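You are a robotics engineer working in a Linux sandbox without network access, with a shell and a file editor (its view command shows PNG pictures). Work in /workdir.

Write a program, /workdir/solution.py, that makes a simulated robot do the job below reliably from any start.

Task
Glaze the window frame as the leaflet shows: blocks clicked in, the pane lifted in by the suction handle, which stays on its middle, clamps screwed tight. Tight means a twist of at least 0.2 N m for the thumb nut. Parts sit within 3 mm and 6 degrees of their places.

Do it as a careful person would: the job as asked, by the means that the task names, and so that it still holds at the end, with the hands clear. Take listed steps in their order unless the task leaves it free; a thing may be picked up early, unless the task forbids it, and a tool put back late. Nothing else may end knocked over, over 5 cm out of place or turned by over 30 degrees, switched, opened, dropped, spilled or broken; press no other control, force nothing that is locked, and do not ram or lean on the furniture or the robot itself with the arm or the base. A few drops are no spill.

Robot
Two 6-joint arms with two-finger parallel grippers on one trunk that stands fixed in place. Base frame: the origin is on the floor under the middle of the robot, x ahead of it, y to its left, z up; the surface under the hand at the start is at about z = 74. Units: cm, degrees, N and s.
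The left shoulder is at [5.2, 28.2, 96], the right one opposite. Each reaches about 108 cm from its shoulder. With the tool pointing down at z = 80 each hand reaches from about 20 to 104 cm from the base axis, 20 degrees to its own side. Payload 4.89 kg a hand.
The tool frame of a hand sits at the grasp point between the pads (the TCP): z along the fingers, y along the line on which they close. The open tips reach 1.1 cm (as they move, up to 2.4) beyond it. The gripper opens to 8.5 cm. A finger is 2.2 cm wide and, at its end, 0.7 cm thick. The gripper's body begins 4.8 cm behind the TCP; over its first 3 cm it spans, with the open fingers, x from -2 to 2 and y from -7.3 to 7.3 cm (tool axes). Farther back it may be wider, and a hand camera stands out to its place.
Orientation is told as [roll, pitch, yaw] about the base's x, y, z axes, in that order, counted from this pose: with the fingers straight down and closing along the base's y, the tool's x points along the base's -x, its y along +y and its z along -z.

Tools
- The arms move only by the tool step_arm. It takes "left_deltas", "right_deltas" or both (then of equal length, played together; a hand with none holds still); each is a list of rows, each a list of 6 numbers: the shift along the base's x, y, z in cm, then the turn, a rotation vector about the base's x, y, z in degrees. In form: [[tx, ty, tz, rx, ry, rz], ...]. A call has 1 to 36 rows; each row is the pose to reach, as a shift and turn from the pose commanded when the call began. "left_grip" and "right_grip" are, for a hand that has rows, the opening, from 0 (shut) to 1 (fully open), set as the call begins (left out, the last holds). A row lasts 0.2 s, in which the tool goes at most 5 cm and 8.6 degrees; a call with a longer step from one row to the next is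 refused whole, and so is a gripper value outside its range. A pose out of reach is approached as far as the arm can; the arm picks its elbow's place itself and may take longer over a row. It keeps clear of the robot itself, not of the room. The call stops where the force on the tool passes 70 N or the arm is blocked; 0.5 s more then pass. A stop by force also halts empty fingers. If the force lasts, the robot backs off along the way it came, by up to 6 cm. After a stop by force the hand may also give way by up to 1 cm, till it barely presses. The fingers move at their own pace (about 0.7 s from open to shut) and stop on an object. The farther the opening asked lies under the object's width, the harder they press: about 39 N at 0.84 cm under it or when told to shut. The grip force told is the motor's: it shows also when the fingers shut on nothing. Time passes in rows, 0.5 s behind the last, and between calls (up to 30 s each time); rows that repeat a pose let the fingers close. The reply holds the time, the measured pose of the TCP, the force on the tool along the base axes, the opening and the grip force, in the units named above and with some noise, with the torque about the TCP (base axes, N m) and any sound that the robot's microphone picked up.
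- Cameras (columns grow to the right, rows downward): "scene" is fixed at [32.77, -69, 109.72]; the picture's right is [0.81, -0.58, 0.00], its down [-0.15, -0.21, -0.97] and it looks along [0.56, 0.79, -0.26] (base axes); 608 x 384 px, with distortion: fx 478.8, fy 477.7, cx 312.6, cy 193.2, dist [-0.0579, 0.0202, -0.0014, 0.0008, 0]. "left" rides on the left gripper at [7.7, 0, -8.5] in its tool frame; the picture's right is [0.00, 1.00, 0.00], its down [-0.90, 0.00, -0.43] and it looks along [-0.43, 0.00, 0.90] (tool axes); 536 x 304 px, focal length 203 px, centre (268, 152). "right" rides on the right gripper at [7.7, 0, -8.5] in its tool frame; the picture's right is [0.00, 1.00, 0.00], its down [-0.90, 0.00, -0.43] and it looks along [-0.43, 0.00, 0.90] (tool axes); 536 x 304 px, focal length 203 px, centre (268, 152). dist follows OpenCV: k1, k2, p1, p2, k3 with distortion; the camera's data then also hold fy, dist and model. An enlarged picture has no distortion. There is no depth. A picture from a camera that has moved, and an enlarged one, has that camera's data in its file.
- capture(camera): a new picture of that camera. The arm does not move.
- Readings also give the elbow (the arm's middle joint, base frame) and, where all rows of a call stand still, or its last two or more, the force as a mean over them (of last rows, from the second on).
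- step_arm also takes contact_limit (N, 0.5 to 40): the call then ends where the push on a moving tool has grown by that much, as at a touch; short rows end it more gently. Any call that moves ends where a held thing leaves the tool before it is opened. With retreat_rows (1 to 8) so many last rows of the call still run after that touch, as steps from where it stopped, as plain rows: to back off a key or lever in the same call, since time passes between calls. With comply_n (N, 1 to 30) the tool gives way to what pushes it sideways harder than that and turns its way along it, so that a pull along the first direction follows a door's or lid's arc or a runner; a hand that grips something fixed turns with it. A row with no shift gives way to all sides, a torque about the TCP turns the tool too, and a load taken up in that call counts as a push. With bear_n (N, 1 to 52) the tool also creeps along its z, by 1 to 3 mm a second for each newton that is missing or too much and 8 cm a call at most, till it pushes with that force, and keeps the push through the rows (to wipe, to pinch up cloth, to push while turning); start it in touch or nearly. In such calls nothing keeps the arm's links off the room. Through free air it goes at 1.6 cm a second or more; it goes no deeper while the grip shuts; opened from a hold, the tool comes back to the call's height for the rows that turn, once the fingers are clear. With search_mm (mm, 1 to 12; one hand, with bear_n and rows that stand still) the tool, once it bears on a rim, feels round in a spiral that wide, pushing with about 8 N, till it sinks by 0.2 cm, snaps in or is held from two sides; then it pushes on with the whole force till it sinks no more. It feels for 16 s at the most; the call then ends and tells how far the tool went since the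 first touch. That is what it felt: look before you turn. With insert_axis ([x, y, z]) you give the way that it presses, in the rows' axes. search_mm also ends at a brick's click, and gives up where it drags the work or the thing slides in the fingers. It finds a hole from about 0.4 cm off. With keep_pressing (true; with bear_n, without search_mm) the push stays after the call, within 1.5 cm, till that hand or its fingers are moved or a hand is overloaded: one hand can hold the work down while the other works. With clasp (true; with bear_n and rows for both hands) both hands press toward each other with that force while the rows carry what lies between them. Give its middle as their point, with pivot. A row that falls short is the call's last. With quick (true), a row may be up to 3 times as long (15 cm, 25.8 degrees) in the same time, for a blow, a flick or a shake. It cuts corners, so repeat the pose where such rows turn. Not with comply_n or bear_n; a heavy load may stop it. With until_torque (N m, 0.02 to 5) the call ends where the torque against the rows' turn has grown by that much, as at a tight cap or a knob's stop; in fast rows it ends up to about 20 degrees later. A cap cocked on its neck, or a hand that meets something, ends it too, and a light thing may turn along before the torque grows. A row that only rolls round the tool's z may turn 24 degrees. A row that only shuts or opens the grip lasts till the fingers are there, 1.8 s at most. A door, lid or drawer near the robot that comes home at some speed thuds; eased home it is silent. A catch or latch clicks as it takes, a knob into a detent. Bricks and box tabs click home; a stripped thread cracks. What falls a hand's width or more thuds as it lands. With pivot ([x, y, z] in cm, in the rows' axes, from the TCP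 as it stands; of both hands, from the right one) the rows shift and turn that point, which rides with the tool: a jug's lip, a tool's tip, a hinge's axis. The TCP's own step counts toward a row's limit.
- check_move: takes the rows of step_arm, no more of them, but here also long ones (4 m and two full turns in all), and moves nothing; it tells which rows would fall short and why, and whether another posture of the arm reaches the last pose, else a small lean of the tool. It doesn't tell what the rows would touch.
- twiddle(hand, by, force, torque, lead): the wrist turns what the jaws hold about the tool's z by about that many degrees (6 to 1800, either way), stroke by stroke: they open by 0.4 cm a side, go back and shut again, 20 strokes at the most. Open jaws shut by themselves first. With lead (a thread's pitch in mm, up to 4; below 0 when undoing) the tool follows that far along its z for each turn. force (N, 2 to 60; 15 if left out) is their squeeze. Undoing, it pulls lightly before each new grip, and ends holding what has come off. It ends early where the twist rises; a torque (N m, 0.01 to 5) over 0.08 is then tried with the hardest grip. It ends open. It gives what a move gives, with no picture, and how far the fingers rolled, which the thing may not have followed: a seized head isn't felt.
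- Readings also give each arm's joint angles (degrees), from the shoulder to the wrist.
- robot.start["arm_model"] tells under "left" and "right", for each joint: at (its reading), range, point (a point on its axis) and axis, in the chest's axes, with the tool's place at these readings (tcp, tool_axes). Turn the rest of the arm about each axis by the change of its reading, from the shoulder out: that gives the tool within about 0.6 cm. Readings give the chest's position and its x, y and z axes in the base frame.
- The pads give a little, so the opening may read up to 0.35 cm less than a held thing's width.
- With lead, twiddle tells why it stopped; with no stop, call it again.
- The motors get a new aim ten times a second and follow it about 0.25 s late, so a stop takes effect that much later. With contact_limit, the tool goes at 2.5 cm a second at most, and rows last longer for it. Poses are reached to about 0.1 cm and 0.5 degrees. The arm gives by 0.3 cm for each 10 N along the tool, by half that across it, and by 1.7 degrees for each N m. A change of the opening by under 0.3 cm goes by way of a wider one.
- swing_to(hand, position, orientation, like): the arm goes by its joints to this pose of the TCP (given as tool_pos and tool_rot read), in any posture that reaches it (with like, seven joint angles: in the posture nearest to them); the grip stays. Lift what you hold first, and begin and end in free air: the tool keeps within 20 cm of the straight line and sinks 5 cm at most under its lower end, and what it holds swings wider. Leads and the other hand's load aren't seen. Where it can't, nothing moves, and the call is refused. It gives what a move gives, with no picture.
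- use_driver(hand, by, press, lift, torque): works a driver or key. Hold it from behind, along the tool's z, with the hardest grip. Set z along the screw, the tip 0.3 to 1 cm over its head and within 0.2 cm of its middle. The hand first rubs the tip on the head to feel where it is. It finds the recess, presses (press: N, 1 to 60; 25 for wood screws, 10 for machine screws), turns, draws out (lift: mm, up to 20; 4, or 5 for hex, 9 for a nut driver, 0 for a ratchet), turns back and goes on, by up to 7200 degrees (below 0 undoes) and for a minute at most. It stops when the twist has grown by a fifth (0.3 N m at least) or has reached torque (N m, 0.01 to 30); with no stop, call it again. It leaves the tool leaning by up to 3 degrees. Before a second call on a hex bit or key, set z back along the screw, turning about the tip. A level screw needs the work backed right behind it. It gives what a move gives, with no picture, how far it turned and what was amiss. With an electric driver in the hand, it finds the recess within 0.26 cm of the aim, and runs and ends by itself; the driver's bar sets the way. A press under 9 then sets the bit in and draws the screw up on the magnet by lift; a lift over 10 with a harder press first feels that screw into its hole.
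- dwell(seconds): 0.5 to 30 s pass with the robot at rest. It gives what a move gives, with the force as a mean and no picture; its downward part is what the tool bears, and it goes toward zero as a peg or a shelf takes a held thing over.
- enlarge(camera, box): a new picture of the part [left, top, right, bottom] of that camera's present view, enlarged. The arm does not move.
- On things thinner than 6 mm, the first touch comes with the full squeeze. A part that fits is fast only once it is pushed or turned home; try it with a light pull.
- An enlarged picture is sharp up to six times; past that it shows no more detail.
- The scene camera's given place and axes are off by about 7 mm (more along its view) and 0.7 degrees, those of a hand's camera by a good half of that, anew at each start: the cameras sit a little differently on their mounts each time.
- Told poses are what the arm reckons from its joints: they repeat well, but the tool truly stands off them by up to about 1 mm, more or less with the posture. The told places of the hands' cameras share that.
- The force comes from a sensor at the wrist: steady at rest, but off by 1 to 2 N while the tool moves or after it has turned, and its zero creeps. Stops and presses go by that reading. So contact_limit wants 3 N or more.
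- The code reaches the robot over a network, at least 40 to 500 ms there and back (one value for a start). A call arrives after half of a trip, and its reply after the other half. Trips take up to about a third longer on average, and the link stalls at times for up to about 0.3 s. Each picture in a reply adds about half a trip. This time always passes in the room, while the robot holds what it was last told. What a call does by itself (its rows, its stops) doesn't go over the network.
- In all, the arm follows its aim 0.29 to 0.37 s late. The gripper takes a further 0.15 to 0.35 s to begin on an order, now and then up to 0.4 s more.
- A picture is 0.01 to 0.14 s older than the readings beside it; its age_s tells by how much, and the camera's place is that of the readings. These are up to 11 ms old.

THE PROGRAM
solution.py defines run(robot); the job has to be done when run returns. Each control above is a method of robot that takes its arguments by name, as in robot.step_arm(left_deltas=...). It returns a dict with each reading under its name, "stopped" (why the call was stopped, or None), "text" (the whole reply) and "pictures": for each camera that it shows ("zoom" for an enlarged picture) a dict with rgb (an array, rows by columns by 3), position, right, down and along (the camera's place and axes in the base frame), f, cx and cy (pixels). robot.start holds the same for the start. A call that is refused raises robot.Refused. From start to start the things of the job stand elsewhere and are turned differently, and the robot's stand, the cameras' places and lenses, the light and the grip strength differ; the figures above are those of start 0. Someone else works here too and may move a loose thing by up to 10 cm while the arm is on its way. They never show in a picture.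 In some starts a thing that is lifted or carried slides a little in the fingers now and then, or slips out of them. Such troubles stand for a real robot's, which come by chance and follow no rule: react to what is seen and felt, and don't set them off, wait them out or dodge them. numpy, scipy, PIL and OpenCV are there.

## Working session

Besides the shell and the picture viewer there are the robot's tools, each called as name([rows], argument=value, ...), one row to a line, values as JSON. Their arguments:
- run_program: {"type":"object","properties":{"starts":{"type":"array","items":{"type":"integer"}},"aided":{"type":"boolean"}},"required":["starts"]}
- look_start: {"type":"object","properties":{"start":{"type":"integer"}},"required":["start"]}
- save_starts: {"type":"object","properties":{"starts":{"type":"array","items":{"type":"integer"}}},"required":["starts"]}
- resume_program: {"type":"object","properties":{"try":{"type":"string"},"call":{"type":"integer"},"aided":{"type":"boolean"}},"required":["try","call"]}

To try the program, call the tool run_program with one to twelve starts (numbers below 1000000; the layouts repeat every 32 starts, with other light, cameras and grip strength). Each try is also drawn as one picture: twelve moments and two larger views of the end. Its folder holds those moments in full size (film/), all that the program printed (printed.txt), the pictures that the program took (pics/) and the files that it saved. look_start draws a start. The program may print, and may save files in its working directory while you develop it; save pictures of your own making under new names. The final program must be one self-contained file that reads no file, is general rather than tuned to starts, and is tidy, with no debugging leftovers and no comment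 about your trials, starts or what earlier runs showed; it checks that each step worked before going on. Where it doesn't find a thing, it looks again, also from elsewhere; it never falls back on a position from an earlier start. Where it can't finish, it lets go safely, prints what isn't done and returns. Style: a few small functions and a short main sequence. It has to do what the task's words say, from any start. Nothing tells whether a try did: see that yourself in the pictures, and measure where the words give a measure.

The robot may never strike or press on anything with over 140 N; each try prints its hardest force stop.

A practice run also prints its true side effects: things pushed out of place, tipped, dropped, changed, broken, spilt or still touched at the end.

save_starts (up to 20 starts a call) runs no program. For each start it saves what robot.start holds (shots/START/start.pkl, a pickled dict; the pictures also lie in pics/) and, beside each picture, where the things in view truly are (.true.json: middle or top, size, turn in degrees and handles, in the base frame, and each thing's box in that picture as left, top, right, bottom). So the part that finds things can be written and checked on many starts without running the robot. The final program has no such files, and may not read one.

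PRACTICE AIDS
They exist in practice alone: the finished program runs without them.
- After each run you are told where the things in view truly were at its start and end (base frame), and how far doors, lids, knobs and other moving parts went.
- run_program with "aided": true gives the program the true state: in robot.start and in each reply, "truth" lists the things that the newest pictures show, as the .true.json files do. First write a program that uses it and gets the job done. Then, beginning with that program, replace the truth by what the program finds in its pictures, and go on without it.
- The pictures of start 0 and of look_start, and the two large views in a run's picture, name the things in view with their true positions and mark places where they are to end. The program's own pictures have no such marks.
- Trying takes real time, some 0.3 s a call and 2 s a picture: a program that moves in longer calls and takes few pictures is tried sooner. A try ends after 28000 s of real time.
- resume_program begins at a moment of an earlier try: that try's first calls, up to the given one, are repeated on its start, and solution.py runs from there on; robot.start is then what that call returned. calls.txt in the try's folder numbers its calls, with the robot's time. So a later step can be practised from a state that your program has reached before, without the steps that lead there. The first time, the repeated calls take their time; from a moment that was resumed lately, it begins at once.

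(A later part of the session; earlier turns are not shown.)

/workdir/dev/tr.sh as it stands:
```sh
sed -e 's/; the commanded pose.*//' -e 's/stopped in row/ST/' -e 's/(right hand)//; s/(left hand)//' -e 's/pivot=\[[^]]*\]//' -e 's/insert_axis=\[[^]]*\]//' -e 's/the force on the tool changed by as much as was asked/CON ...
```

run_program(starts=[64,65,66,68,69,72,74,79], aided=true)

```text
start 64: the program ran to its end; ended at 1201 s after 600 calls; force stops 0; side effects: sw nut1 on the floor; sw nut3 on the floor; picture: runs/018_start64/film.png
truly, at the start (base frame, cm): black-edged pane middle [84.5, 41.3, 78.7], turned -90.0 degrees; suction handle middle [68.4, 34.8, 76.9], turned 173.0 degrees; glass clamp middle [91.8, -17.5, 74.6], turned 155.0 degrees; glass clamp middle [78.6, -20.2, 74.6], turned -83.0 degrees; glass clamp middle [101.4, -15.8, 74.6], turned 76.0 degrees; glass clamp middle [99.4, -25.0, 74.6], turned -61.0 degrees; setting block middle [78.9, -9.6, 74.8], turned -10.0 degrees; thumb nut middle [92.7, -31.7, 74.8], turned -56.0 degrees; setting block middle [63.8, 0.1, 74.8], turned -22.0 degrees; thumb nut middle [87.8, -24.2, 74.8], turned -86.0 degrees; setting block middle [73.9, -12.4, 74.8], turned -62.0 degrees; thumb nut middle [62.0, -11.8, 74.8], turned 69.0 degrees; setting block middle [86.7, -14.9, 74.8], turned 145.0 degrees; thumb nut middle [78.1, -31.6, 74.8], turned 63.0 degrees
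truly, at the end (base frame, cm): black-edged pane middle [80.5, 10.3, 78.9], turned -90.0 degrees; suction handle middle [80.5, 10.9, 81.7], turned -90.0 degrees; glass clamp middle [72.2, 5.0, 79.7], turned -90.0 degrees; glass clamp middle [89.0, 15.6, 79.7], turned 90.0 degrees; glass clamp middle [88.8, 7.1, 79.7], turned 90.0 degrees; glass clamp middle [72.2, 15.6, 79.7], turned -90.0 degrees; thumb nut middle [90.2, 7.0, 81.6], turned -70.0 degrees; setting block middle [86.2, 15.6, 77.9], turned 90.0 degrees; thumb nut middle [40.4, -42.6, 1.1], turned -36.0 degrees; setting block middle [86.2, 7.0, 77.9], turned -90.0 degrees; thumb nut middle [90.2, 15.6, 81.6], turned -76.0 degrees
Beginning this step anew: INJECTED: the held thing left the tool
Beginning this step anew: INJECTED: the held thing left the tool
Beginning this step anew: INJECTED: the held thing left the tool
Beginning this step anew: INJECTED: the held thing left the tool
Beginning this step anew: INJECTED: the held thing left the tool
Beginning this step anew: the fingers met something on their way to the glass clamp
Beginning this step anew: INJECTED: the held thing left the tool
Beginning this step anew: INJECTED: the held thing left the tool
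Beginning this step anew: INJECTED: the held thing left the tool
Beginning this step anew: INJECTED: the held thing left the tool
Beginning this step anew: INJECTED: the held thing left the tool
Beginning this step anew: INJECTED: the held thing left the tool
Beginning this step anew: INJECTED: the held thing left the tool
Stopped: no thumb nut was found. Not fitted: thumb nut, thumb nut.
clock 1200.5 calls 600 pics 228 cpu 150

start 65: the program ran to its end; ended at 1296 s after 677 calls; force stops 0; side effects: none; picture: runs/018_start65/film.png
truly, at the start (base frame, cm): black-edged pane middle [84.5, 31.3, 78.7], turned -90.0 degrees; suction handle middle [64.2, 28.1, 76.9], turned -115.0 degrees; glass clamp middle [92.2, -23.1, 74.6], turned -130.0 degrees; glass clamp middle [84.4, -28.9, 74.6], turned 65.0 degrees; glass clamp middle [83.9, -38.5, 74.6], turned 115.0 degrees; glass clamp middle [91.0, -45.3, 74.6], turned -22.0 degrees; setting block middle [71.6, -19.1, 74.8], turned 145.0 degrees; thumb nut middle [85.6, -20.5, 74.8], turned -93.0 degrees; setting block middle [62.7, -13.2, 74.8], turned -111.0 degrees; thumb nut middle [64.0, -24.4, 74.8], turned 17.0 degrees; setting block middle [75.8, -22.0, 74.8], turned -15.0 degrees; thumb nut middle [69.9, -52.5, 74.8], turned 45.0 degrees; setting block middle [69.8, -33.3, 74.8], turned -134.0 degrees; thumb nut middle [72.3, -38.6, 74.8], turned -120.0 degrees
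truly, at the end (base frame, cm): black-edged pane middle [80.5, 0.4, 78.9], turned -90.0 degrees; suction handle middle [80.5, 1.1, 81.7], turned 90.0 degrees; glass clamp middle [72.1, 5.6, 79.7], turned -90.0 degrees; glass clamp middle [88.9, -3.0, 79.7], turned 90.0 degrees; glass clamp middle [88.8, 5.7, 79.7], turned 90.0 degrees; glass clamp middle [72.2, -5.0, 79.7], turned -90.0 degrees; thumb nut middle [70.8, 5.6, 81.6], turned -14.0 degrees; thumb nut middle [70.8, -5.0, 81.5], turned -168.0 degrees; thumb nut middle [90.2, 5.6, 81.6], turned 63.0 degrees; thumb nut middle [90.2, -3.0, 81.6], turned 180.0 degrees
Beginning this step anew: INJECTED: the held thing left the tool
Beginning this step anew: INJECTED: the held thing left the tool
Beginning this step anew: INJECTED: the held thing left the tool
Beginning this step anew: INJECTED: the held thing left the tool
Beginning this step anew: INJECTED: the held thing left the tool
Beginning this step anew: INJECTED: the held thing left the tool
Beginning this step anew: INJECTED: the held thing left the tool
Beginning this step anew: INJECTED: the held thing left the tool
Beginning this step anew: INJECTED: the held thing left the tool
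Beginning this step anew: INJECTED: the held thing left the tool
Beginning this step anew: INJECTED: the held thing left the tool
Beginning this step anew: INJECTED: the held thing left the tool
Beginning this step anew: the fingers did not get hold of the thumb nut
Beginning this step anew: the fingers did not get hold of the thumb nut
Beginning this step anew: the nut came off its stud
Beginning this step anew: INJECTED: the held thing left the tool
Beginning this step anew: stopped in row 4 (right hand): the held thing left the tool; the commanded pose is now the measured one
Beginning this step anew: INJECTED: the held thing left the tool
All parts are fitted.
clock 1296.3 calls 677 pics 234 cpu 161

start 66: the program ran to its end; ended at 1322 s after 562 calls; force stops 0; side effects: none; picture: runs/018_start66/film.png
truly, at the start (base frame, cm): black-edged pane middle [89.5, 31.3, 78.7], turned -90.0 degrees; suction handle middle [68.6, 17.7, 76.6], turned 63.0 degrees; glass clamp middle [106.8, -13.8, 74.6], turned -56.0 degrees; glass clamp middle [90.3, -34.3, 74.6], turned -127.0 degrees; glass clamp middle [94.7, -23.4, 74.6], turned -141.0 degrees; glass clamp middle [103.6, -31.0, 74.6], turned 73.0 degrees; setting block middle [86.9, -22.3, 74.8], turned 49.0 degrees; thumb nut middle [74.8, -23.2, 74.8], turned 34.0 degrees; setting block middle [80.6, -21.7, 74.8], turned -2.0 degrees; thumb nut middle [78.9, -37.5, 74.8], turned -21.0 degrees; setting block middle [67.5, -20.0, 74.8], turned 120.0 degrees; thumb nut middle [67.9, -15.3, 74.8], turned 123.0 degrees; setting block middle [77.5, -28.3, 74.8], turned -101.0 degrees; thumb nut middle [84.5, -47.3, 74.8], turned 157.0 degrees
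truly, at the end (base frame, cm): black-edged pane middle [85.4, 0.4, 78.9], turned -90.0 degrees; suction handle middle [85.6, 0.9, 81.7], turned 90.0 degrees; glass clamp middle [77.1, -5.0, 79.7], turned -90.0 degrees; glass clamp middle [94.0, -3.0, 79.7], turned 90.0 degrees; glass clamp middle [77.2, 5.6, 79.7], turned -90.0 degrees; glass clamp middle [93.8, 5.6, 79.7], turned 90.0 degrees; thumb nut middle [95.2, 5.6, 81.6], turned 11.0 degrees; thumb nut middle [95.2, -3.0, 81.6], turned -30.0 degrees; thumb nut middle [75.8, -5.0, 81.5], turned 41.0 degrees; thumb nut middle [75.8, 5.6, 81.6], turned -9.0 degrees
Beginning this step anew: INJECTED: the held thing left the tool
Beginning this step anew: INJECTED: the held thing left the tool
Beginning this step anew: INJECTED: the held thing left the tool
Beginning this step anew: stopped in row 12 (right hand): the held thing left the tool; the commanded pose is now the measured one
Beginning this step anew: INJECTED: the held thing left the tool
Beginning this step anew: INJECTED: the held thing left the tool
Beginning this step anew: INJECTED: the held thing left the tool
Beginning this step anew: INJECTED: the held thing left the tool
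Beginning this step anew: INJECTED: the held thing left the tool
Beginning this step anew: INJECTED: the held thing left the tool
Beginning this step anew: INJECTED: the held thing left the tool
All parts are fitted.
clock 1322.0 calls 562 pics 195 cpu 136

start 68: the program ran to its end; ended at 987 s after 641 calls; force stops 0; side effects: none; picture: runs/018_start68/film.png
truly, at the start (base frame, cm): black-edged pane middle [84.5, 31.3, 78.7], turned -90.0 degrees; suction handle middle [62.9, 17.2, 76.6], turned -171.0 degrees; glass clamp middle [91.9, -21.3, 74.6], turned -124.0 degrees; glass clamp middle [85.0, -28.0, 74.6], turned 85.0 degrees; glass clamp middle [97.0, -29.9, 74.6], turned -74.0 degrees; glass clamp middle [83.6, -34.7, 74.6], turned 60.0 degrees; setting block middle [85.9, -22.7, 74.8], turned -85.0 degrees; thumb nut middle [58.9, -9.1, 74.8], turned 62.0 degrees; setting block middle [63.2, -14.5, 74.8], turned -123.0 degrees; thumb nut middle [62.1, -21.0, 74.8], turned 120.0 degrees; setting block middle [73.4, -25.5, 74.8], turned 111.0 degrees; thumb nut middle [77.8, -18.5, 74.8], turned 108.0 degrees; setting block middle [72.9, -20.7, 74.8], turned -116.0 degrees; thumb nut middle [100.8, -36.1, 74.8], turned 6.0 degrees
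truly, at the end (base frame, cm): black-edged pane middle [84.5, 31.3, 78.7], turned -90.0 degrees; suction handle middle [62.9, 17.2, 76.6], turned -171.0 degrees; glass clamp middle [91.9, -21.3, 74.6], turned -124.0 degrees; glass clamp middle [85.0, -28.0, 74.6], turned 85.0 degrees; glass clamp middle [97.0, -29.9, 74.6], turned -74.0 degrees; glass clamp middle [83.6, -34.7, 74.6], turned 60.0 degrees; setting block middle [74.8, 5.6, 77.9], turned -90.0 degrees; thumb nut middle [58.9, -9.1, 74.8], turned 62.0 degrees; setting block middle [86.2, 5.6, 77.9], turned 90.0 degrees; thumb nut middle [62.1, -21.0, 74.8], turned 120.0 degrees; setting block middle [82.8, -14.0, 75.5], turned 124.0 degrees; thumb nut middle [77.8, -18.5, 74.8], turned 109.0 degrees; setting block middle [86.2, -3.0, 77.9], turned -90.0 degrees; thumb nut middle [100.8, -36.1, 74.8], turned 6.0 degrees
Beginning this step anew: INJECTED: the held thing left the tool
Beginning this step anew: the setting block is not where it was
Beginning this step anew: INJECTED: the held thing left the tool
Beginning this step anew: the setting block is not where it was
Beginning this step anew: the setting block is not where it was
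Beginning this step anew: the setting block is not where it was
Beginning this step anew: the setting block is not where it was
Beginning this step anew: the setting block is not where it was
Beginning this step anew: the setting block is not where it was
Beginning this step anew: the setting block is not where it was
Beginning this step anew: the setting block is not where it was
Beginning this step anew: the setting block is not where it was
Beginning this step anew: the setting block is not where it was
Beginning this step anew: the setting block is not where it was
Beginning this step anew: the setting block is not where it was
Beginning this step anew: the setting block is not where it was
Beginning this step anew: the setting block is not where it was
Beginning this step anew: the setting block is not where it was
Beginning this step anew: the setting block is not where it was
Stopped: a step failed time and again. Not fitted: setting block, suction handle, pane, glass clamp, glass clamp, glass clamp, glass clamp, thumb nut, thumb nut, thumb nut, thumb nut.
clock 986.8 calls 641 pics 371 cpu 195

start 69: the program ran to its end; ended at 1329 s after 625 calls; force stops 0; side effects: none; picture: runs/018_start69/film.png
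truly, at the start (base frame, cm): black-edged pane middle [89.5, 41.3, 78.7], turned -90.0 degrees; suction handle middle [70.8, 32.6, 76.8], turned -84.0 degrees; glass clamp middle [95.6, -15.7, 74.6], turned 177.0 degrees; glass clamp middle [87.2, -12.1, 74.6], turned -79.0 degrees; glass clamp middle [97.0, -25.7, 74.6], turned -68.0 degrees; glass clamp middle [89.9, -24.2, 74.6], turned -40.0 degrees; setting block middle [80.9, -10.7, 74.8], turned 161.0 degrees; thumb nut middle [102.1, -6.7, 74.8], turned -56.0 degrees; setting block middle [68.0, 2.3, 74.8], turned -6.0 degrees; thumb nut middle [75.3, -34.6, 74.8], turned 72.0 degrees; setting block middle [70.0, -14.0, 74.8], turned -129.0 degrees; thumb nut middle [81.3, -27.0, 74.8], turned 72.0 degrees; setting block middle [74.7, -19.2, 74.8], turned -119.0 degrees; thumb nut middle [66.7, -23.6, 74.8], turned -179.0 degrees
truly, at the end (base frame, cm): black-edged pane middle [85.5, 10.4, 78.9], turned -90.0 degrees; suction handle middle [85.5, 11.0, 81.7], turned 91.0 degrees; glass clamp middle [93.9, 7.0, 79.7], turned 90.0 degrees; glass clamp middle [94.0, 15.6, 79.7], turned 90.0 degrees; glass clamp middle [77.2, 5.1, 79.7], turned -90.0 degrees; glass clamp middle [77.2, 15.6, 79.7], turned -90.0 degrees; thumb nut middle [75.8, 15.6, 81.6], turned -80.0 degrees; thumb nut middle [95.2, 7.0, 81.6], turned 106.0 degrees; setting block middle [79.8, 5.0, 77.9], turned 90.0 degrees; thumb nut middle [75.8, 5.0, 81.6], turned 81.0 degrees; setting block middle [91.2, 7.0, 77.9], turned -90.0 degrees; thumb nut middle [95.2, 15.6, 81.6], turned -146.0 degrees
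Beginning this step anew: INJECTED: the held thing left the tool
Beginning this step anew: INJECTED: the held thing left the tool
Beginning this step anew: stopped in row 11 (right hand): the held thing left the tool; the commanded pose is now the measured one
Beginning this step anew: INJECTED: the held thing left the tool
Beginning this step anew: INJECTED: the held thing left the tool
Beginning this step anew: INJECTED: the held thing left the tool
Beginning this step anew: INJECTED: the held thing left the tool
Beginning this step anew: INJECTED: the held thing left the tool
Beginning this step anew: INJECTED: the held thing left the tool
Beginning this step anew: INJECTED: the held thing left the tool
Beginning this step anew: INJECTED: the held thing left the tool
All parts are fitted.
clock 1328.8 calls 625 pics 204 cpu 128

start 72: the program ran to its end; ended at 801 s after 403 calls; force stops 0; side effects: none; picture: runs/018_start72/film.png
truly, at the start (base frame, cm): black-edged pane middle [89.5, 21.3, 78.7], turned -90.0 degrees; suction handle middle [72.9, 19.4, 76.9], turned 105.0 degrees; glass clamp middle [94.0, -33.1, 74.6], turned 100.0 degrees; glass clamp middle [87.1, -40.3, 74.6], turned 119.0 degrees; glass clamp middle [93.3, -48.0, 74.6], turned 96.0 degrees; glass clamp middle [101.2, -48.7, 74.6], turned -29.0 degrees; setting block middle [83.3, -30.3, 74.8], turned -109.0 degrees; thumb nut middle [81.6, -59.4, 74.8], turned -76.0 degrees; setting block middle [69.3, -23.3, 74.8], turned -48.0 degrees; thumb nut middle [68.1, -27.6, 74.8], turned -179.0 degrees; setting block middle [75.3, -33.9, 74.8], turned 79.0 degrees; thumb nut middle [82.4, -47.0, 74.8], turned 125.0 degrees; setting block middle [71.8,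 -38.1, 74.8], turned -51.0 degrees; thumb nut middle [72.1, -45.8, 74.8], turned -77.0 degrees
truly, at the end (base frame, cm): black-edged pane middle [85.5, -9.7, 78.9], turned -90.0 degrees; suction handle middle [85.6, -9.0, 81.7], turned 90.0 degrees; glass clamp middle [93.8, -13.0, 79.7], turned 90.0 degrees; glass clamp middle [77.0, -4.4, 79.7], turned -90.0 degrees; glass clamp middle [93.8, -4.3, 79.7], turned 90.0 degrees; glass clamp middle [77.0, -14.9, 79.7], turned -90.0 degrees; setting block middle [91.2, -13.0, 77.9], turned -90.0 degrees; thumb nut middle [75.8, -15.0, 81.6], turned 83.0 degrees; thumb nut middle [95.2, -4.4, 81.6], turned 151.0 degrees; thumb nut middle [75.8, -4.4, 81.5], turned 41.0 degrees; setting block middle [79.8, -15.0, 77.9], turned 90.0 degrees; thumb nut middle [95.2, -13.0, 81.6], turned -87.0 degrees
Beginning this step anew: INJECTED: the held thing left the tool
Beginning this step anew: INJECTED: the held thing left the tool
Beginning this step anew: INJECTED: the held thing left the tool
Beginning this step anew: INJECTED: the held thing left the tool
Beginning this step anew: INJECTED: the held thing left the tool
All parts are fitted.
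clock 800.6 calls 403 pics 131 cpu 82

start 74: the program ran to its end; ended at 373 s after 235 calls; force stops 0; side effects: none; picture: runs/018_start74/film.png
truly, at the start (base frame, cm): black-edged pane middle [84.5, 31.3, 78.7], turned -90.0 degrees; suction handle middle [62.5, 14.9, 76.6], turned 19.0 degrees; glass clamp middle [93.7, -19.0, 74.6], turned 54.0 degrees; glass clamp middle [82.5, -33.7, 74.6], turned 157.0 degrees; glass clamp middle [103.1, -34.7, 74.6], turned 162.0 degrees; glass clamp middle [89.6, -48.4, 74.6], turned -180.0 degrees; setting block middle [76.9, -19.7, 74.8], turned -84.0 degrees; thumb nut middle [81.0, -43.7, 74.8], turned 88.0 degrees; setting block middle [82.4, -21.9, 74.8], turned -45.0 degrees; thumb nut middle [69.7, -26.7, 74.8], turned 128.0 degrees; setting block middle [62.7, -31.1, 74.8], turned -67.0 degrees; thumb nut middle [63.4, -4.6, 74.8], turned 136.0 degrees; setting block middle [77.0, -30.8, 74.8], turned 90.0 degrees; thumb nut middle [62.6, -15.8, 74.8], turned 1.0 degrees
truly, at the end (base frame, cm): black-edged pane middle [84.5, 31.3, 78.7], turned -90.0 degrees; suction handle middle [70.9, 20.6, 76.1], turned -142.0 degrees; glass clamp middle [93.7, -19.0, 74.6], turned 54.0 degrees; glass clamp middle [82.5, -33.7, 74.6], turned 157.0 degrees; glass clamp middle [103.1, -34.7, 74.6], turned 162.0 degrees; glass clamp middle [89.6, -48.4, 74.6], turned -180.0 degrees; setting block middle [86.2, -3.0, 77.9], turned -90.0 degrees; thumb nut middle [81.0, -43.7, 74.8], turned 88.0 degrees; setting block middle [74.8, -5.0, 77.9], turned -90.0 degrees; thumb nut middle [69.7, -26.7, 74.8], turned 128.0 degrees; setting block middle [86.2, 5.6, 77.9], turned -90.0 degrees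; thumb nut middle [63.4, -4.6, 74.8], turned 136.0 degrees; setting block middle [74.8, 5.6, 77.9], turned 91.0 degrees; thumb nut middle [62.6, -15.8, 74.8], turned 1.0 degrees
Beginning this step anew: INJECTED: the held thing left the tool
Beginning this step anew: INJECTED: the held thing left the tool
Beginning this step anew: INJECTED: the held thing left the tool
Beginning this step anew: the fingers did not get hold of the suction handle
Stopped: no suction handle was found. Not fitted: suction handle, pane, glass clamp, glass clamp, glass clamp, glass clamp, thumb nut, thumb nut, thumb nut, thumb nut.
clock 373.3 calls 235 pics 114 cpu 62

start 79: the program ran to its end; ended at 1087 s after 577 calls; force stops 0; side effects: sw nut1 on the floor; picture: runs/018_start79/film.png
truly, at the start (base frame, cm): black-edged pane middle [84.5, 26.3, 78.7], turned -90.0 degrees; suction handle middle [63.9, 17.5, 76.6], turned -43.0 degrees; glass clamp middle [86.4, -27.9, 74.6], turned -93.0 degrees; glass clamp middle [87.2, -32.9, 74.6], turned -58.0 degrees; glass clamp middle [79.3, -40.6, 74.6], turned -5.0 degrees; glass clamp middle [91.7, -48.4, 74.6], turned 4.0 degrees; setting block middle [72.9, -26.7, 74.8], turned 111.0 degrees; thumb nut middle [66.3, -36.7, 74.8], turned -9.0 degrees; setting block middle [62.7, -17.4, 74.8], turned -126.0 degrees; thumb nut middle [60.8, -23.9, 74.8], turned -98.0 degrees; setting block middle [69.9, -30.9, 74.8], turned -128.0 degrees; thumb nut middle [66.4, -52.0, 74.8], turned 36.0 degrees; setting block middle [80.5, -32.4, 74.8], turned -102.0 degrees; thumb nut middle [63.6, -46.1, 74.8], turned 175.0 degrees
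truly, at the end (base frame, cm): black-edged pane middle [80.6, -4.7, 78.9], turned -90.0 degrees; suction handle middle [80.1, -4.1, 81.7], turned -89.0 degrees; glass clamp middle [88.9, 0.7, 79.7], turned 90.0 degrees; glass clamp middle [72.1, 0.6, 79.7], turned -90.0 degrees; glass clamp middle [72.1, -10.0, 79.7], turned -90.0 degrees; glass clamp middle [89.0, -7.9, 79.7], turned 90.0 degrees; thumb nut middle [90.2, 0.6, 81.6], turned 39.0 degrees; setting block middle [86.2, 0.6, 77.9], turned -89.0 degrees; thumb nut middle [70.8, 0.6, 81.6], turned 120.0 degrees; thumb nut middle [90.2, -8.0, 81.6], turned -164.0 degrees
Beginning this step anew: INJECTED: the held thing left the tool
Beginning this step anew: INJECTED: the held thing left the tool
Beginning this step anew: the pane is not where it was
Beginning this step anew: the pane is not where it was
Beginning this step anew: the pane is not where it was
Beginning this step anew: the pane is not where it was
Beginning this step anew: the pane is not where it was
Beginning this step anew: the pane is not where it was
Beginning this step anew: the pane is not where it was
Beginning this step anew: the pane did not go home
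Beginning this step anew: INJECTED: the held thing left the tool
Beginning this step anew: INJECTED: the held thing left the tool
Beginning this step anew: INJECTED: the held thing left the tool
Stopped: no thumb nut was found. Not fitted: thumb nut.
clock 1087.3 calls 577 pics 247 cpu 246
```

```bash
cd /workdir && f(){ sh dev/tr.sh $1 | grep -E "$2" | sed 's/  */ /g; s/_plan//; s/ tilt est.true/ t/' | cut -c1-165; }; echo 64; f 018_start64 'PLAN thumb|INJECT thumb|thud' | tail -19 | sed 's/F \[.*heard/heard/'; echo 79;  f 018_start79 'PLAN thumb|INJECT thumb|thud' | sed 's/F \[.*heard/heard/'; f 018_start79 'PLAN (pane|suc)|INJECT (pane|suc)|\] pane|\] glass|press (pane|suc)|sits (pane|suc)|TRUTH (load|final) (pane|suc)'; echo 68; f 018_start68 'PLAN|TRUTH ident sett' | tail -12
```

```text
64
[720s c374 p149] PLAN thumb nut left [ 61.84 -11.85 74.04] [-39.22 -0. 0. ] [90.2 15.61 80.34] [155.06 -0. 0. ] fitting tilts 0.0 0.0
[740s c381 p150] INJECT thumb nut 23 32 [89.06 14.56 85.27]
[750s c390 p155] PLAN thumb nut left [84.8 10.35 79.14] [-31.82 -0. 0. ] [90.2 15.61 80.34] [150.06 -0. 0. ] fitting tilts 0.0 0.0
[807s c408 p158] PLAN thumb nut right [ 78.06 -31.53 74.04] [ -3.48 -25. 0. ] [90.21 7.01 80.34] [ 80.06 -25. 0. ] fitting tilts 0.0 0.0
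[833s c416 p159] INJECT thumb nut 20 22 [90.04 6.49 85.56]
[839s c423 p163] PLAN thumb nut right [90.75 7.44 82.46] [ 36.19 -42.07 1.37] [ 69.53 -13.01 74.04] [-90. 60. -0.] staging tilts 102.07 0.0
[862s c431 p164] PLAN thumb nut left [ 69.53 -13.01 74.04] [-60. -5. 0.] [90.21 7.01 80.34] [50.06 -5. 0. ] fitting tilts 0.0 0.0
[873s c434 p165] PLAN thumb nut right [ 87.77 -24.15 74.04] [ 15.64 -25. 0. ] [90.21 7.01 80.34] [ 75.06 -25. 0. ] fitting tilts 0.0 0.0
[896s c442 p166] INJECT thumb nut 8 18 [89.57 1.71 85.2 ]
[897s c443 p166] . r [89.6,1.64,85.19] [-0.4,-25.2,66.1] heard: thud,thud
[957s c477 p185] PLAN thumb nut right [ 92.7 -31.54 74.04] [-26.23 -25. 0. ] [90.21 7.01 80.34] [ 80.06 -25. 0. ] fitting tilts 0.0 0.0
[1022s c506 p188] PLAN thumb nut right [ 69.61 -11.43 75.35] [ 90.49 -30. -0. ] [ 69.53 -13.01 74.04] [-90. 60. -0.] staging tilts 90.0 0.0
[1039s c513 p189] INJECT thumb nut 15 31 [ 69.56 -14.23 77.8 ]
[1090s c546 p208] PLAN thumb nut right [ 69.06 -13.81 74.04] [ 1.74 -0. 0. ] [70.8 15.59 80.34] [-169.94 -0. 0. ] fitting tilts 0.0 0.0
[1126s c559 p210] INJECT thumb nut 2 6 [70.72 15.55 85.23]
[1129s c561 p210] . r [70.61,15.59,88.29] [0.0,1.8,-169.8] heard: thud,thud,thud
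79
[845s c458 p217] PLAN thumb nut right [ 60.89 -23.87 74.05] [ 3.52 -15. 0. ] [90.29 0.59 80.35] [ 75.1 -15. 0. ] fitting tilts 0.0 0.0
[864s c465 p218] INJECT thumb nut 16 24 [90.18 0.21 85.51]
[870s c473 p223] PLAN thumb nut right [ 66.35 -36.76 74.05] [-13.21 -15. 0. ] [90.29 0.59 80.35] [ 80.1 -15. 0. ] fitting tilts 0.0 0.0
[927s c498 p226] PLAN thumb nut right [ 63.61 -46.12 74.05] [-23.07 -5. 0. ] [90.31 -8.01 80.35] [95.1 -5. 0. ] fitting tilts 0.0 0.0
[976s c519 p229] PLAN thumb nut right [ 66.48 -52.03 74.05] [-20.69 -0. 0. ] [70.89 0.56 80.35] [-174.9 -0. 0. ] fitting tilts 0.0 0.0
[1020s c536 p232] PLAN thumb nut right [84.6 -4.07 79.15] [14. -0. 0.] [ 70.91 -10.04 80.35] [175.1 -0. 0. ] fitting tilts 0.0 0.0
[1034s c543 p233] INJECT thumb nut 11 28 [76.76 -7.46 87.57]
[1035s c544 p233] . r [76.72,-7.39,87.56] [-0.1,0.0,106.1] heard: thud
[194s c120 p53] PLAN suction handle left [63.97 17.52 74.05] [-42.53 -0. 0. ] [84. 27. 78.9] [-90. -0. 0.] fitting tilts 0.0 0.0
[214s c128 p54] INJECT suction handle 14 16 [84.01 26.99 84.57]
[238s c147 p66] PLAN suction handle left [83.92 27.01 79.15] [-45.66 -0. 0. ] [84. 27. 78.9] [-90. -0. 0.] fitting tilts 0.0 0.0
[242s c149 p67] PLAN suction handle left [83.99 27.05 79.15] [-88.95 -0. 0. ] [84. 27. 78.9] [-90. -0. 0.] fitting tilts 0.0 0.0
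[252s c155 p69] pane [85.12 27.19 78.9 ] [90.57 -0. 0. ] 0.41
[252s c156 p70] TRUTH load suction handle est-true [ 0.03 -0.02 0.07] dyaw 0.16 t 0.3 0 [84.0,27.0,82.4]
[256s c158 p70] press suction handle [ 0.03 -0.03 0.02 0.28 -0.08 -0.42]
[260s c161 p71] sits suction handle [ 0.07 -0.04 0. 0. 0. -0.51] 0.89 free [ 0.07 -0.01 0.05 1.09 -0.14 -0.15]
[260s c161 p71] TRUTH final suction handle est-true [ 0.02 -0.01 -0. ] dyaw 0.57 t 0.0 0 [85.1,27.2,81.5]
[260s c161 p71] PLAN pane left [85.12 27.19 78.9 ] [-89.43 -0. 0. ] [80.6 -4.02 79.15] [-89.9 -0. 0. ] fitting tilts 0.0 0.0
[294s c183 p85] PLAN pane left [86.22 27.76 77.93] [-89.58 -0.38 0.51] [80.6 -4.02 79.15] [-89.9 -0. 0. ] fitting tilts 0.64 0.0
[337s c205 p99] PLAN pane left [86.23 27.72 77.93] [90.42 0.34 -0.62] [80.6 -4.02 79.15] [90.1 -0. 0. ] fitting tilts 0.71 0.0
[363s c221 p110] PLAN pane left [84.79 26.45 79.55] [90.42 -0. 0. ] [80.6 -4.02 79.15] [90.1 -0. 0. ] fitting tilts 0.0 0.0
[385s c224 p111] PLAN pane left [85.7 27.07 78.97] [-89.56 -0.72 4.71] [80.6 -4.02 79.15] [-89.9 -0. 0. ] fitting tilts 4.77 0.0
[436s c254 p129] PLAN pane left [86.24 27.74 77.96] [-89.62 -0.37 0.37] [80.6 -4.02 79.15] [-89.9 -0. 0. ] fitting tilts 0.53 0.0
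[488s c282 p146] PLAN pane left [84.94 26.57 79.55] [91.3 -0. 0. ] [80.6 -4.02 79.15] [90.1 -0. 0. ] fitting tilts 0.0 0.0
[496s c285 p147] PLAN pane left [85.7 27.05 79.01] [-89.55 -0.81 4.88] [80.6 -4.02 79.15] [-89.9 -0. 0. ] fitting tilts 4.95 0.0
[519s c301 p158] PLAN pane left [84.79 26.42 79.55] [-89.74 -0. 0. ] [80.6 -4.02 79.15] [-89.9 -0. 0. ] fitting tilts 0.0 0.0
[552s c318 p169] PLAN pane left [84.8 26.43 79.55] [ 90.36 -10. 0. ] [80.6 -4.02 79.15] [ 90.1 -10. 0. ] fitting tilts 0.0 0.0
[570s c321 p170] PLAN pane left [85.7 27.02 78.98] [-89.28 4.75 4.71] [80.6 -4.02 79.15] [-89.9 5. 0. ] fitting tilts 4.7 0.0
[594s c327 p172] TRUTH load pane est-true [-0.37 -0.04 0.9 ] dyaw -1.39 t 9.26 1 [81.1,-4.7,80.5]
[594s c327 p172] glass 0.15
[598s c329 p172] press pane [-0.71 0.35 1.24 -0.42 -0.15 -0.13]
[601s c331 p172] press pane [-0.59 0.25 1.11 -1.1 -0.94 -0.11]
[604s c333 p173] TRUTH load pane est-true [-0.4 -0.09 1.18] dyaw -2.78 t 3.94 6 [80.0,-4.0,79.7]
[604s c333 p173] glass 0.18
[607s c335 p173] press pane [-1.81 1.11 1.75 -1.09 -1.08 0.21]
[610s c337 p173] press pane [-1.55 0.86 1.68 -1.77 -1.39 0.23]
[612s c339 p174] TRUTH load pane est-true [-0.35 -0.13 1. ] dyaw -2.49 t 1.3 9 [78.5,-3.1,80.3]
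[612s c339 p174] glass 0.18
[616s c341 p174] press pane [-2.18 1.38 2.22 -0.2 -0.38 0.66]
[619s c343 p174] press pane [-2.28 1.52 2.2 0.3 -0.3 0.19]
[654s c369 p189] PLAN pane left [86.09 27.25 78.47] [88.32 20.25 -0.94] [80.6 -4.02 79.15] [90.1 20. 0. ] fitting tilts 0.92 0.0
[678s c375 p191] TRUTH load pane est-true [0.04 0.06 0.11] dyaw 0.59 t 1.13 2 [81.0,-4.7,80.4]
[678s c375 p191] glass 0.5
[682s c377 p191] press pane [-0.02 -0. 0.08 0.03 -0.02 0.27]
[684s c380 p192] sits pane [ 0.05 -0.06 0. 0. 0. 0.14] 0.49 free [-0.07 -0.06 -0.01 -0.43 -4.59 0.34]
[684s c380 p192] TRUTH final pane est-true [ 0. -0.02 0.05] dyaw 0.1 t 0.0 0 [80.6,-4.7,78.9]
68
[759s c481 p271] TRUTH ident setting block est-true [0.02 0.02 0.03] dyaw -0.44 t 90.0 90 [82.8,-14.0,75.5]
[768s c493 p282] PLAN setting block right [ 83.49 -13.54 75.53] [-90. -15. 0.] [ 83.49 -14.54 75.53] [-90. -15. 0.] raking tilts 90.0 90.0
[799s c513 p294] TRUTH ident setting block est-true [-0.07 -0. 0.14] dyaw 0.1 t 0.0 90 [82.8,-14.0,75.5]
[807s c520 p299] PLAN setting block left [ 82.73 -14. 74.84] [-45. -15. 0.] [ 82.73 -15. 74.84] [-45. -15. 0.] raking tilts 0.0 0.0
[824s c528 p302] TRUTH ident setting block est-true [-0.05 0.01 0.14] dyaw -0.13 t 0.0 90 [82.8,-14.0,75.5]
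[845s c545 p315] PLAN setting block left [ 82.75 -13.99 74.84] [-45. -15. 0.] [ 82.75 -14.99 74.84] [-45. -15. 0.] raking tilts 0.0 0.0
[873s c560 p323] TRUTH ident setting block est-true [-0.06 -0.01 0.14] dyaw -0.6 t 0.0 90 [82.8,-14.0,75.5]
[888s c573 p332] PLAN setting block left [ 82.74 -14.01 74.84] [-45. -15. 0.] [ 82.74 -15.01 74.84] [-45. -15. 0.] raking tilts 0.0 0.0
[919s c592 p344] TRUTH ident setting block est-true [ 0.03 -0.02 0.14] dyaw 0.11 t 0.0 90 [82.8,-14.0,75.5]
[942s c610 p355] PLAN setting block left [ 82.83 -14.02 74.84] [-45. -15. 0.] [ 82.83 -15.02 74.84] [-45. -15. 0.] raking tilts 0.0 0.0
[966s c627 p366] TRUTH ident setting block est-true [0.01 0.05 0.03] dyaw -0.35 t 90.0 90 [82.8,-14.0,75.5]
[966s c631 p370] PLAN setting block right [ 83.48 -13.51 75.53] [-90. -15. 0.] [ 83.48 -14.51 75.53] [-90. -15. 0.] raking tilts 90.0 90.0
```

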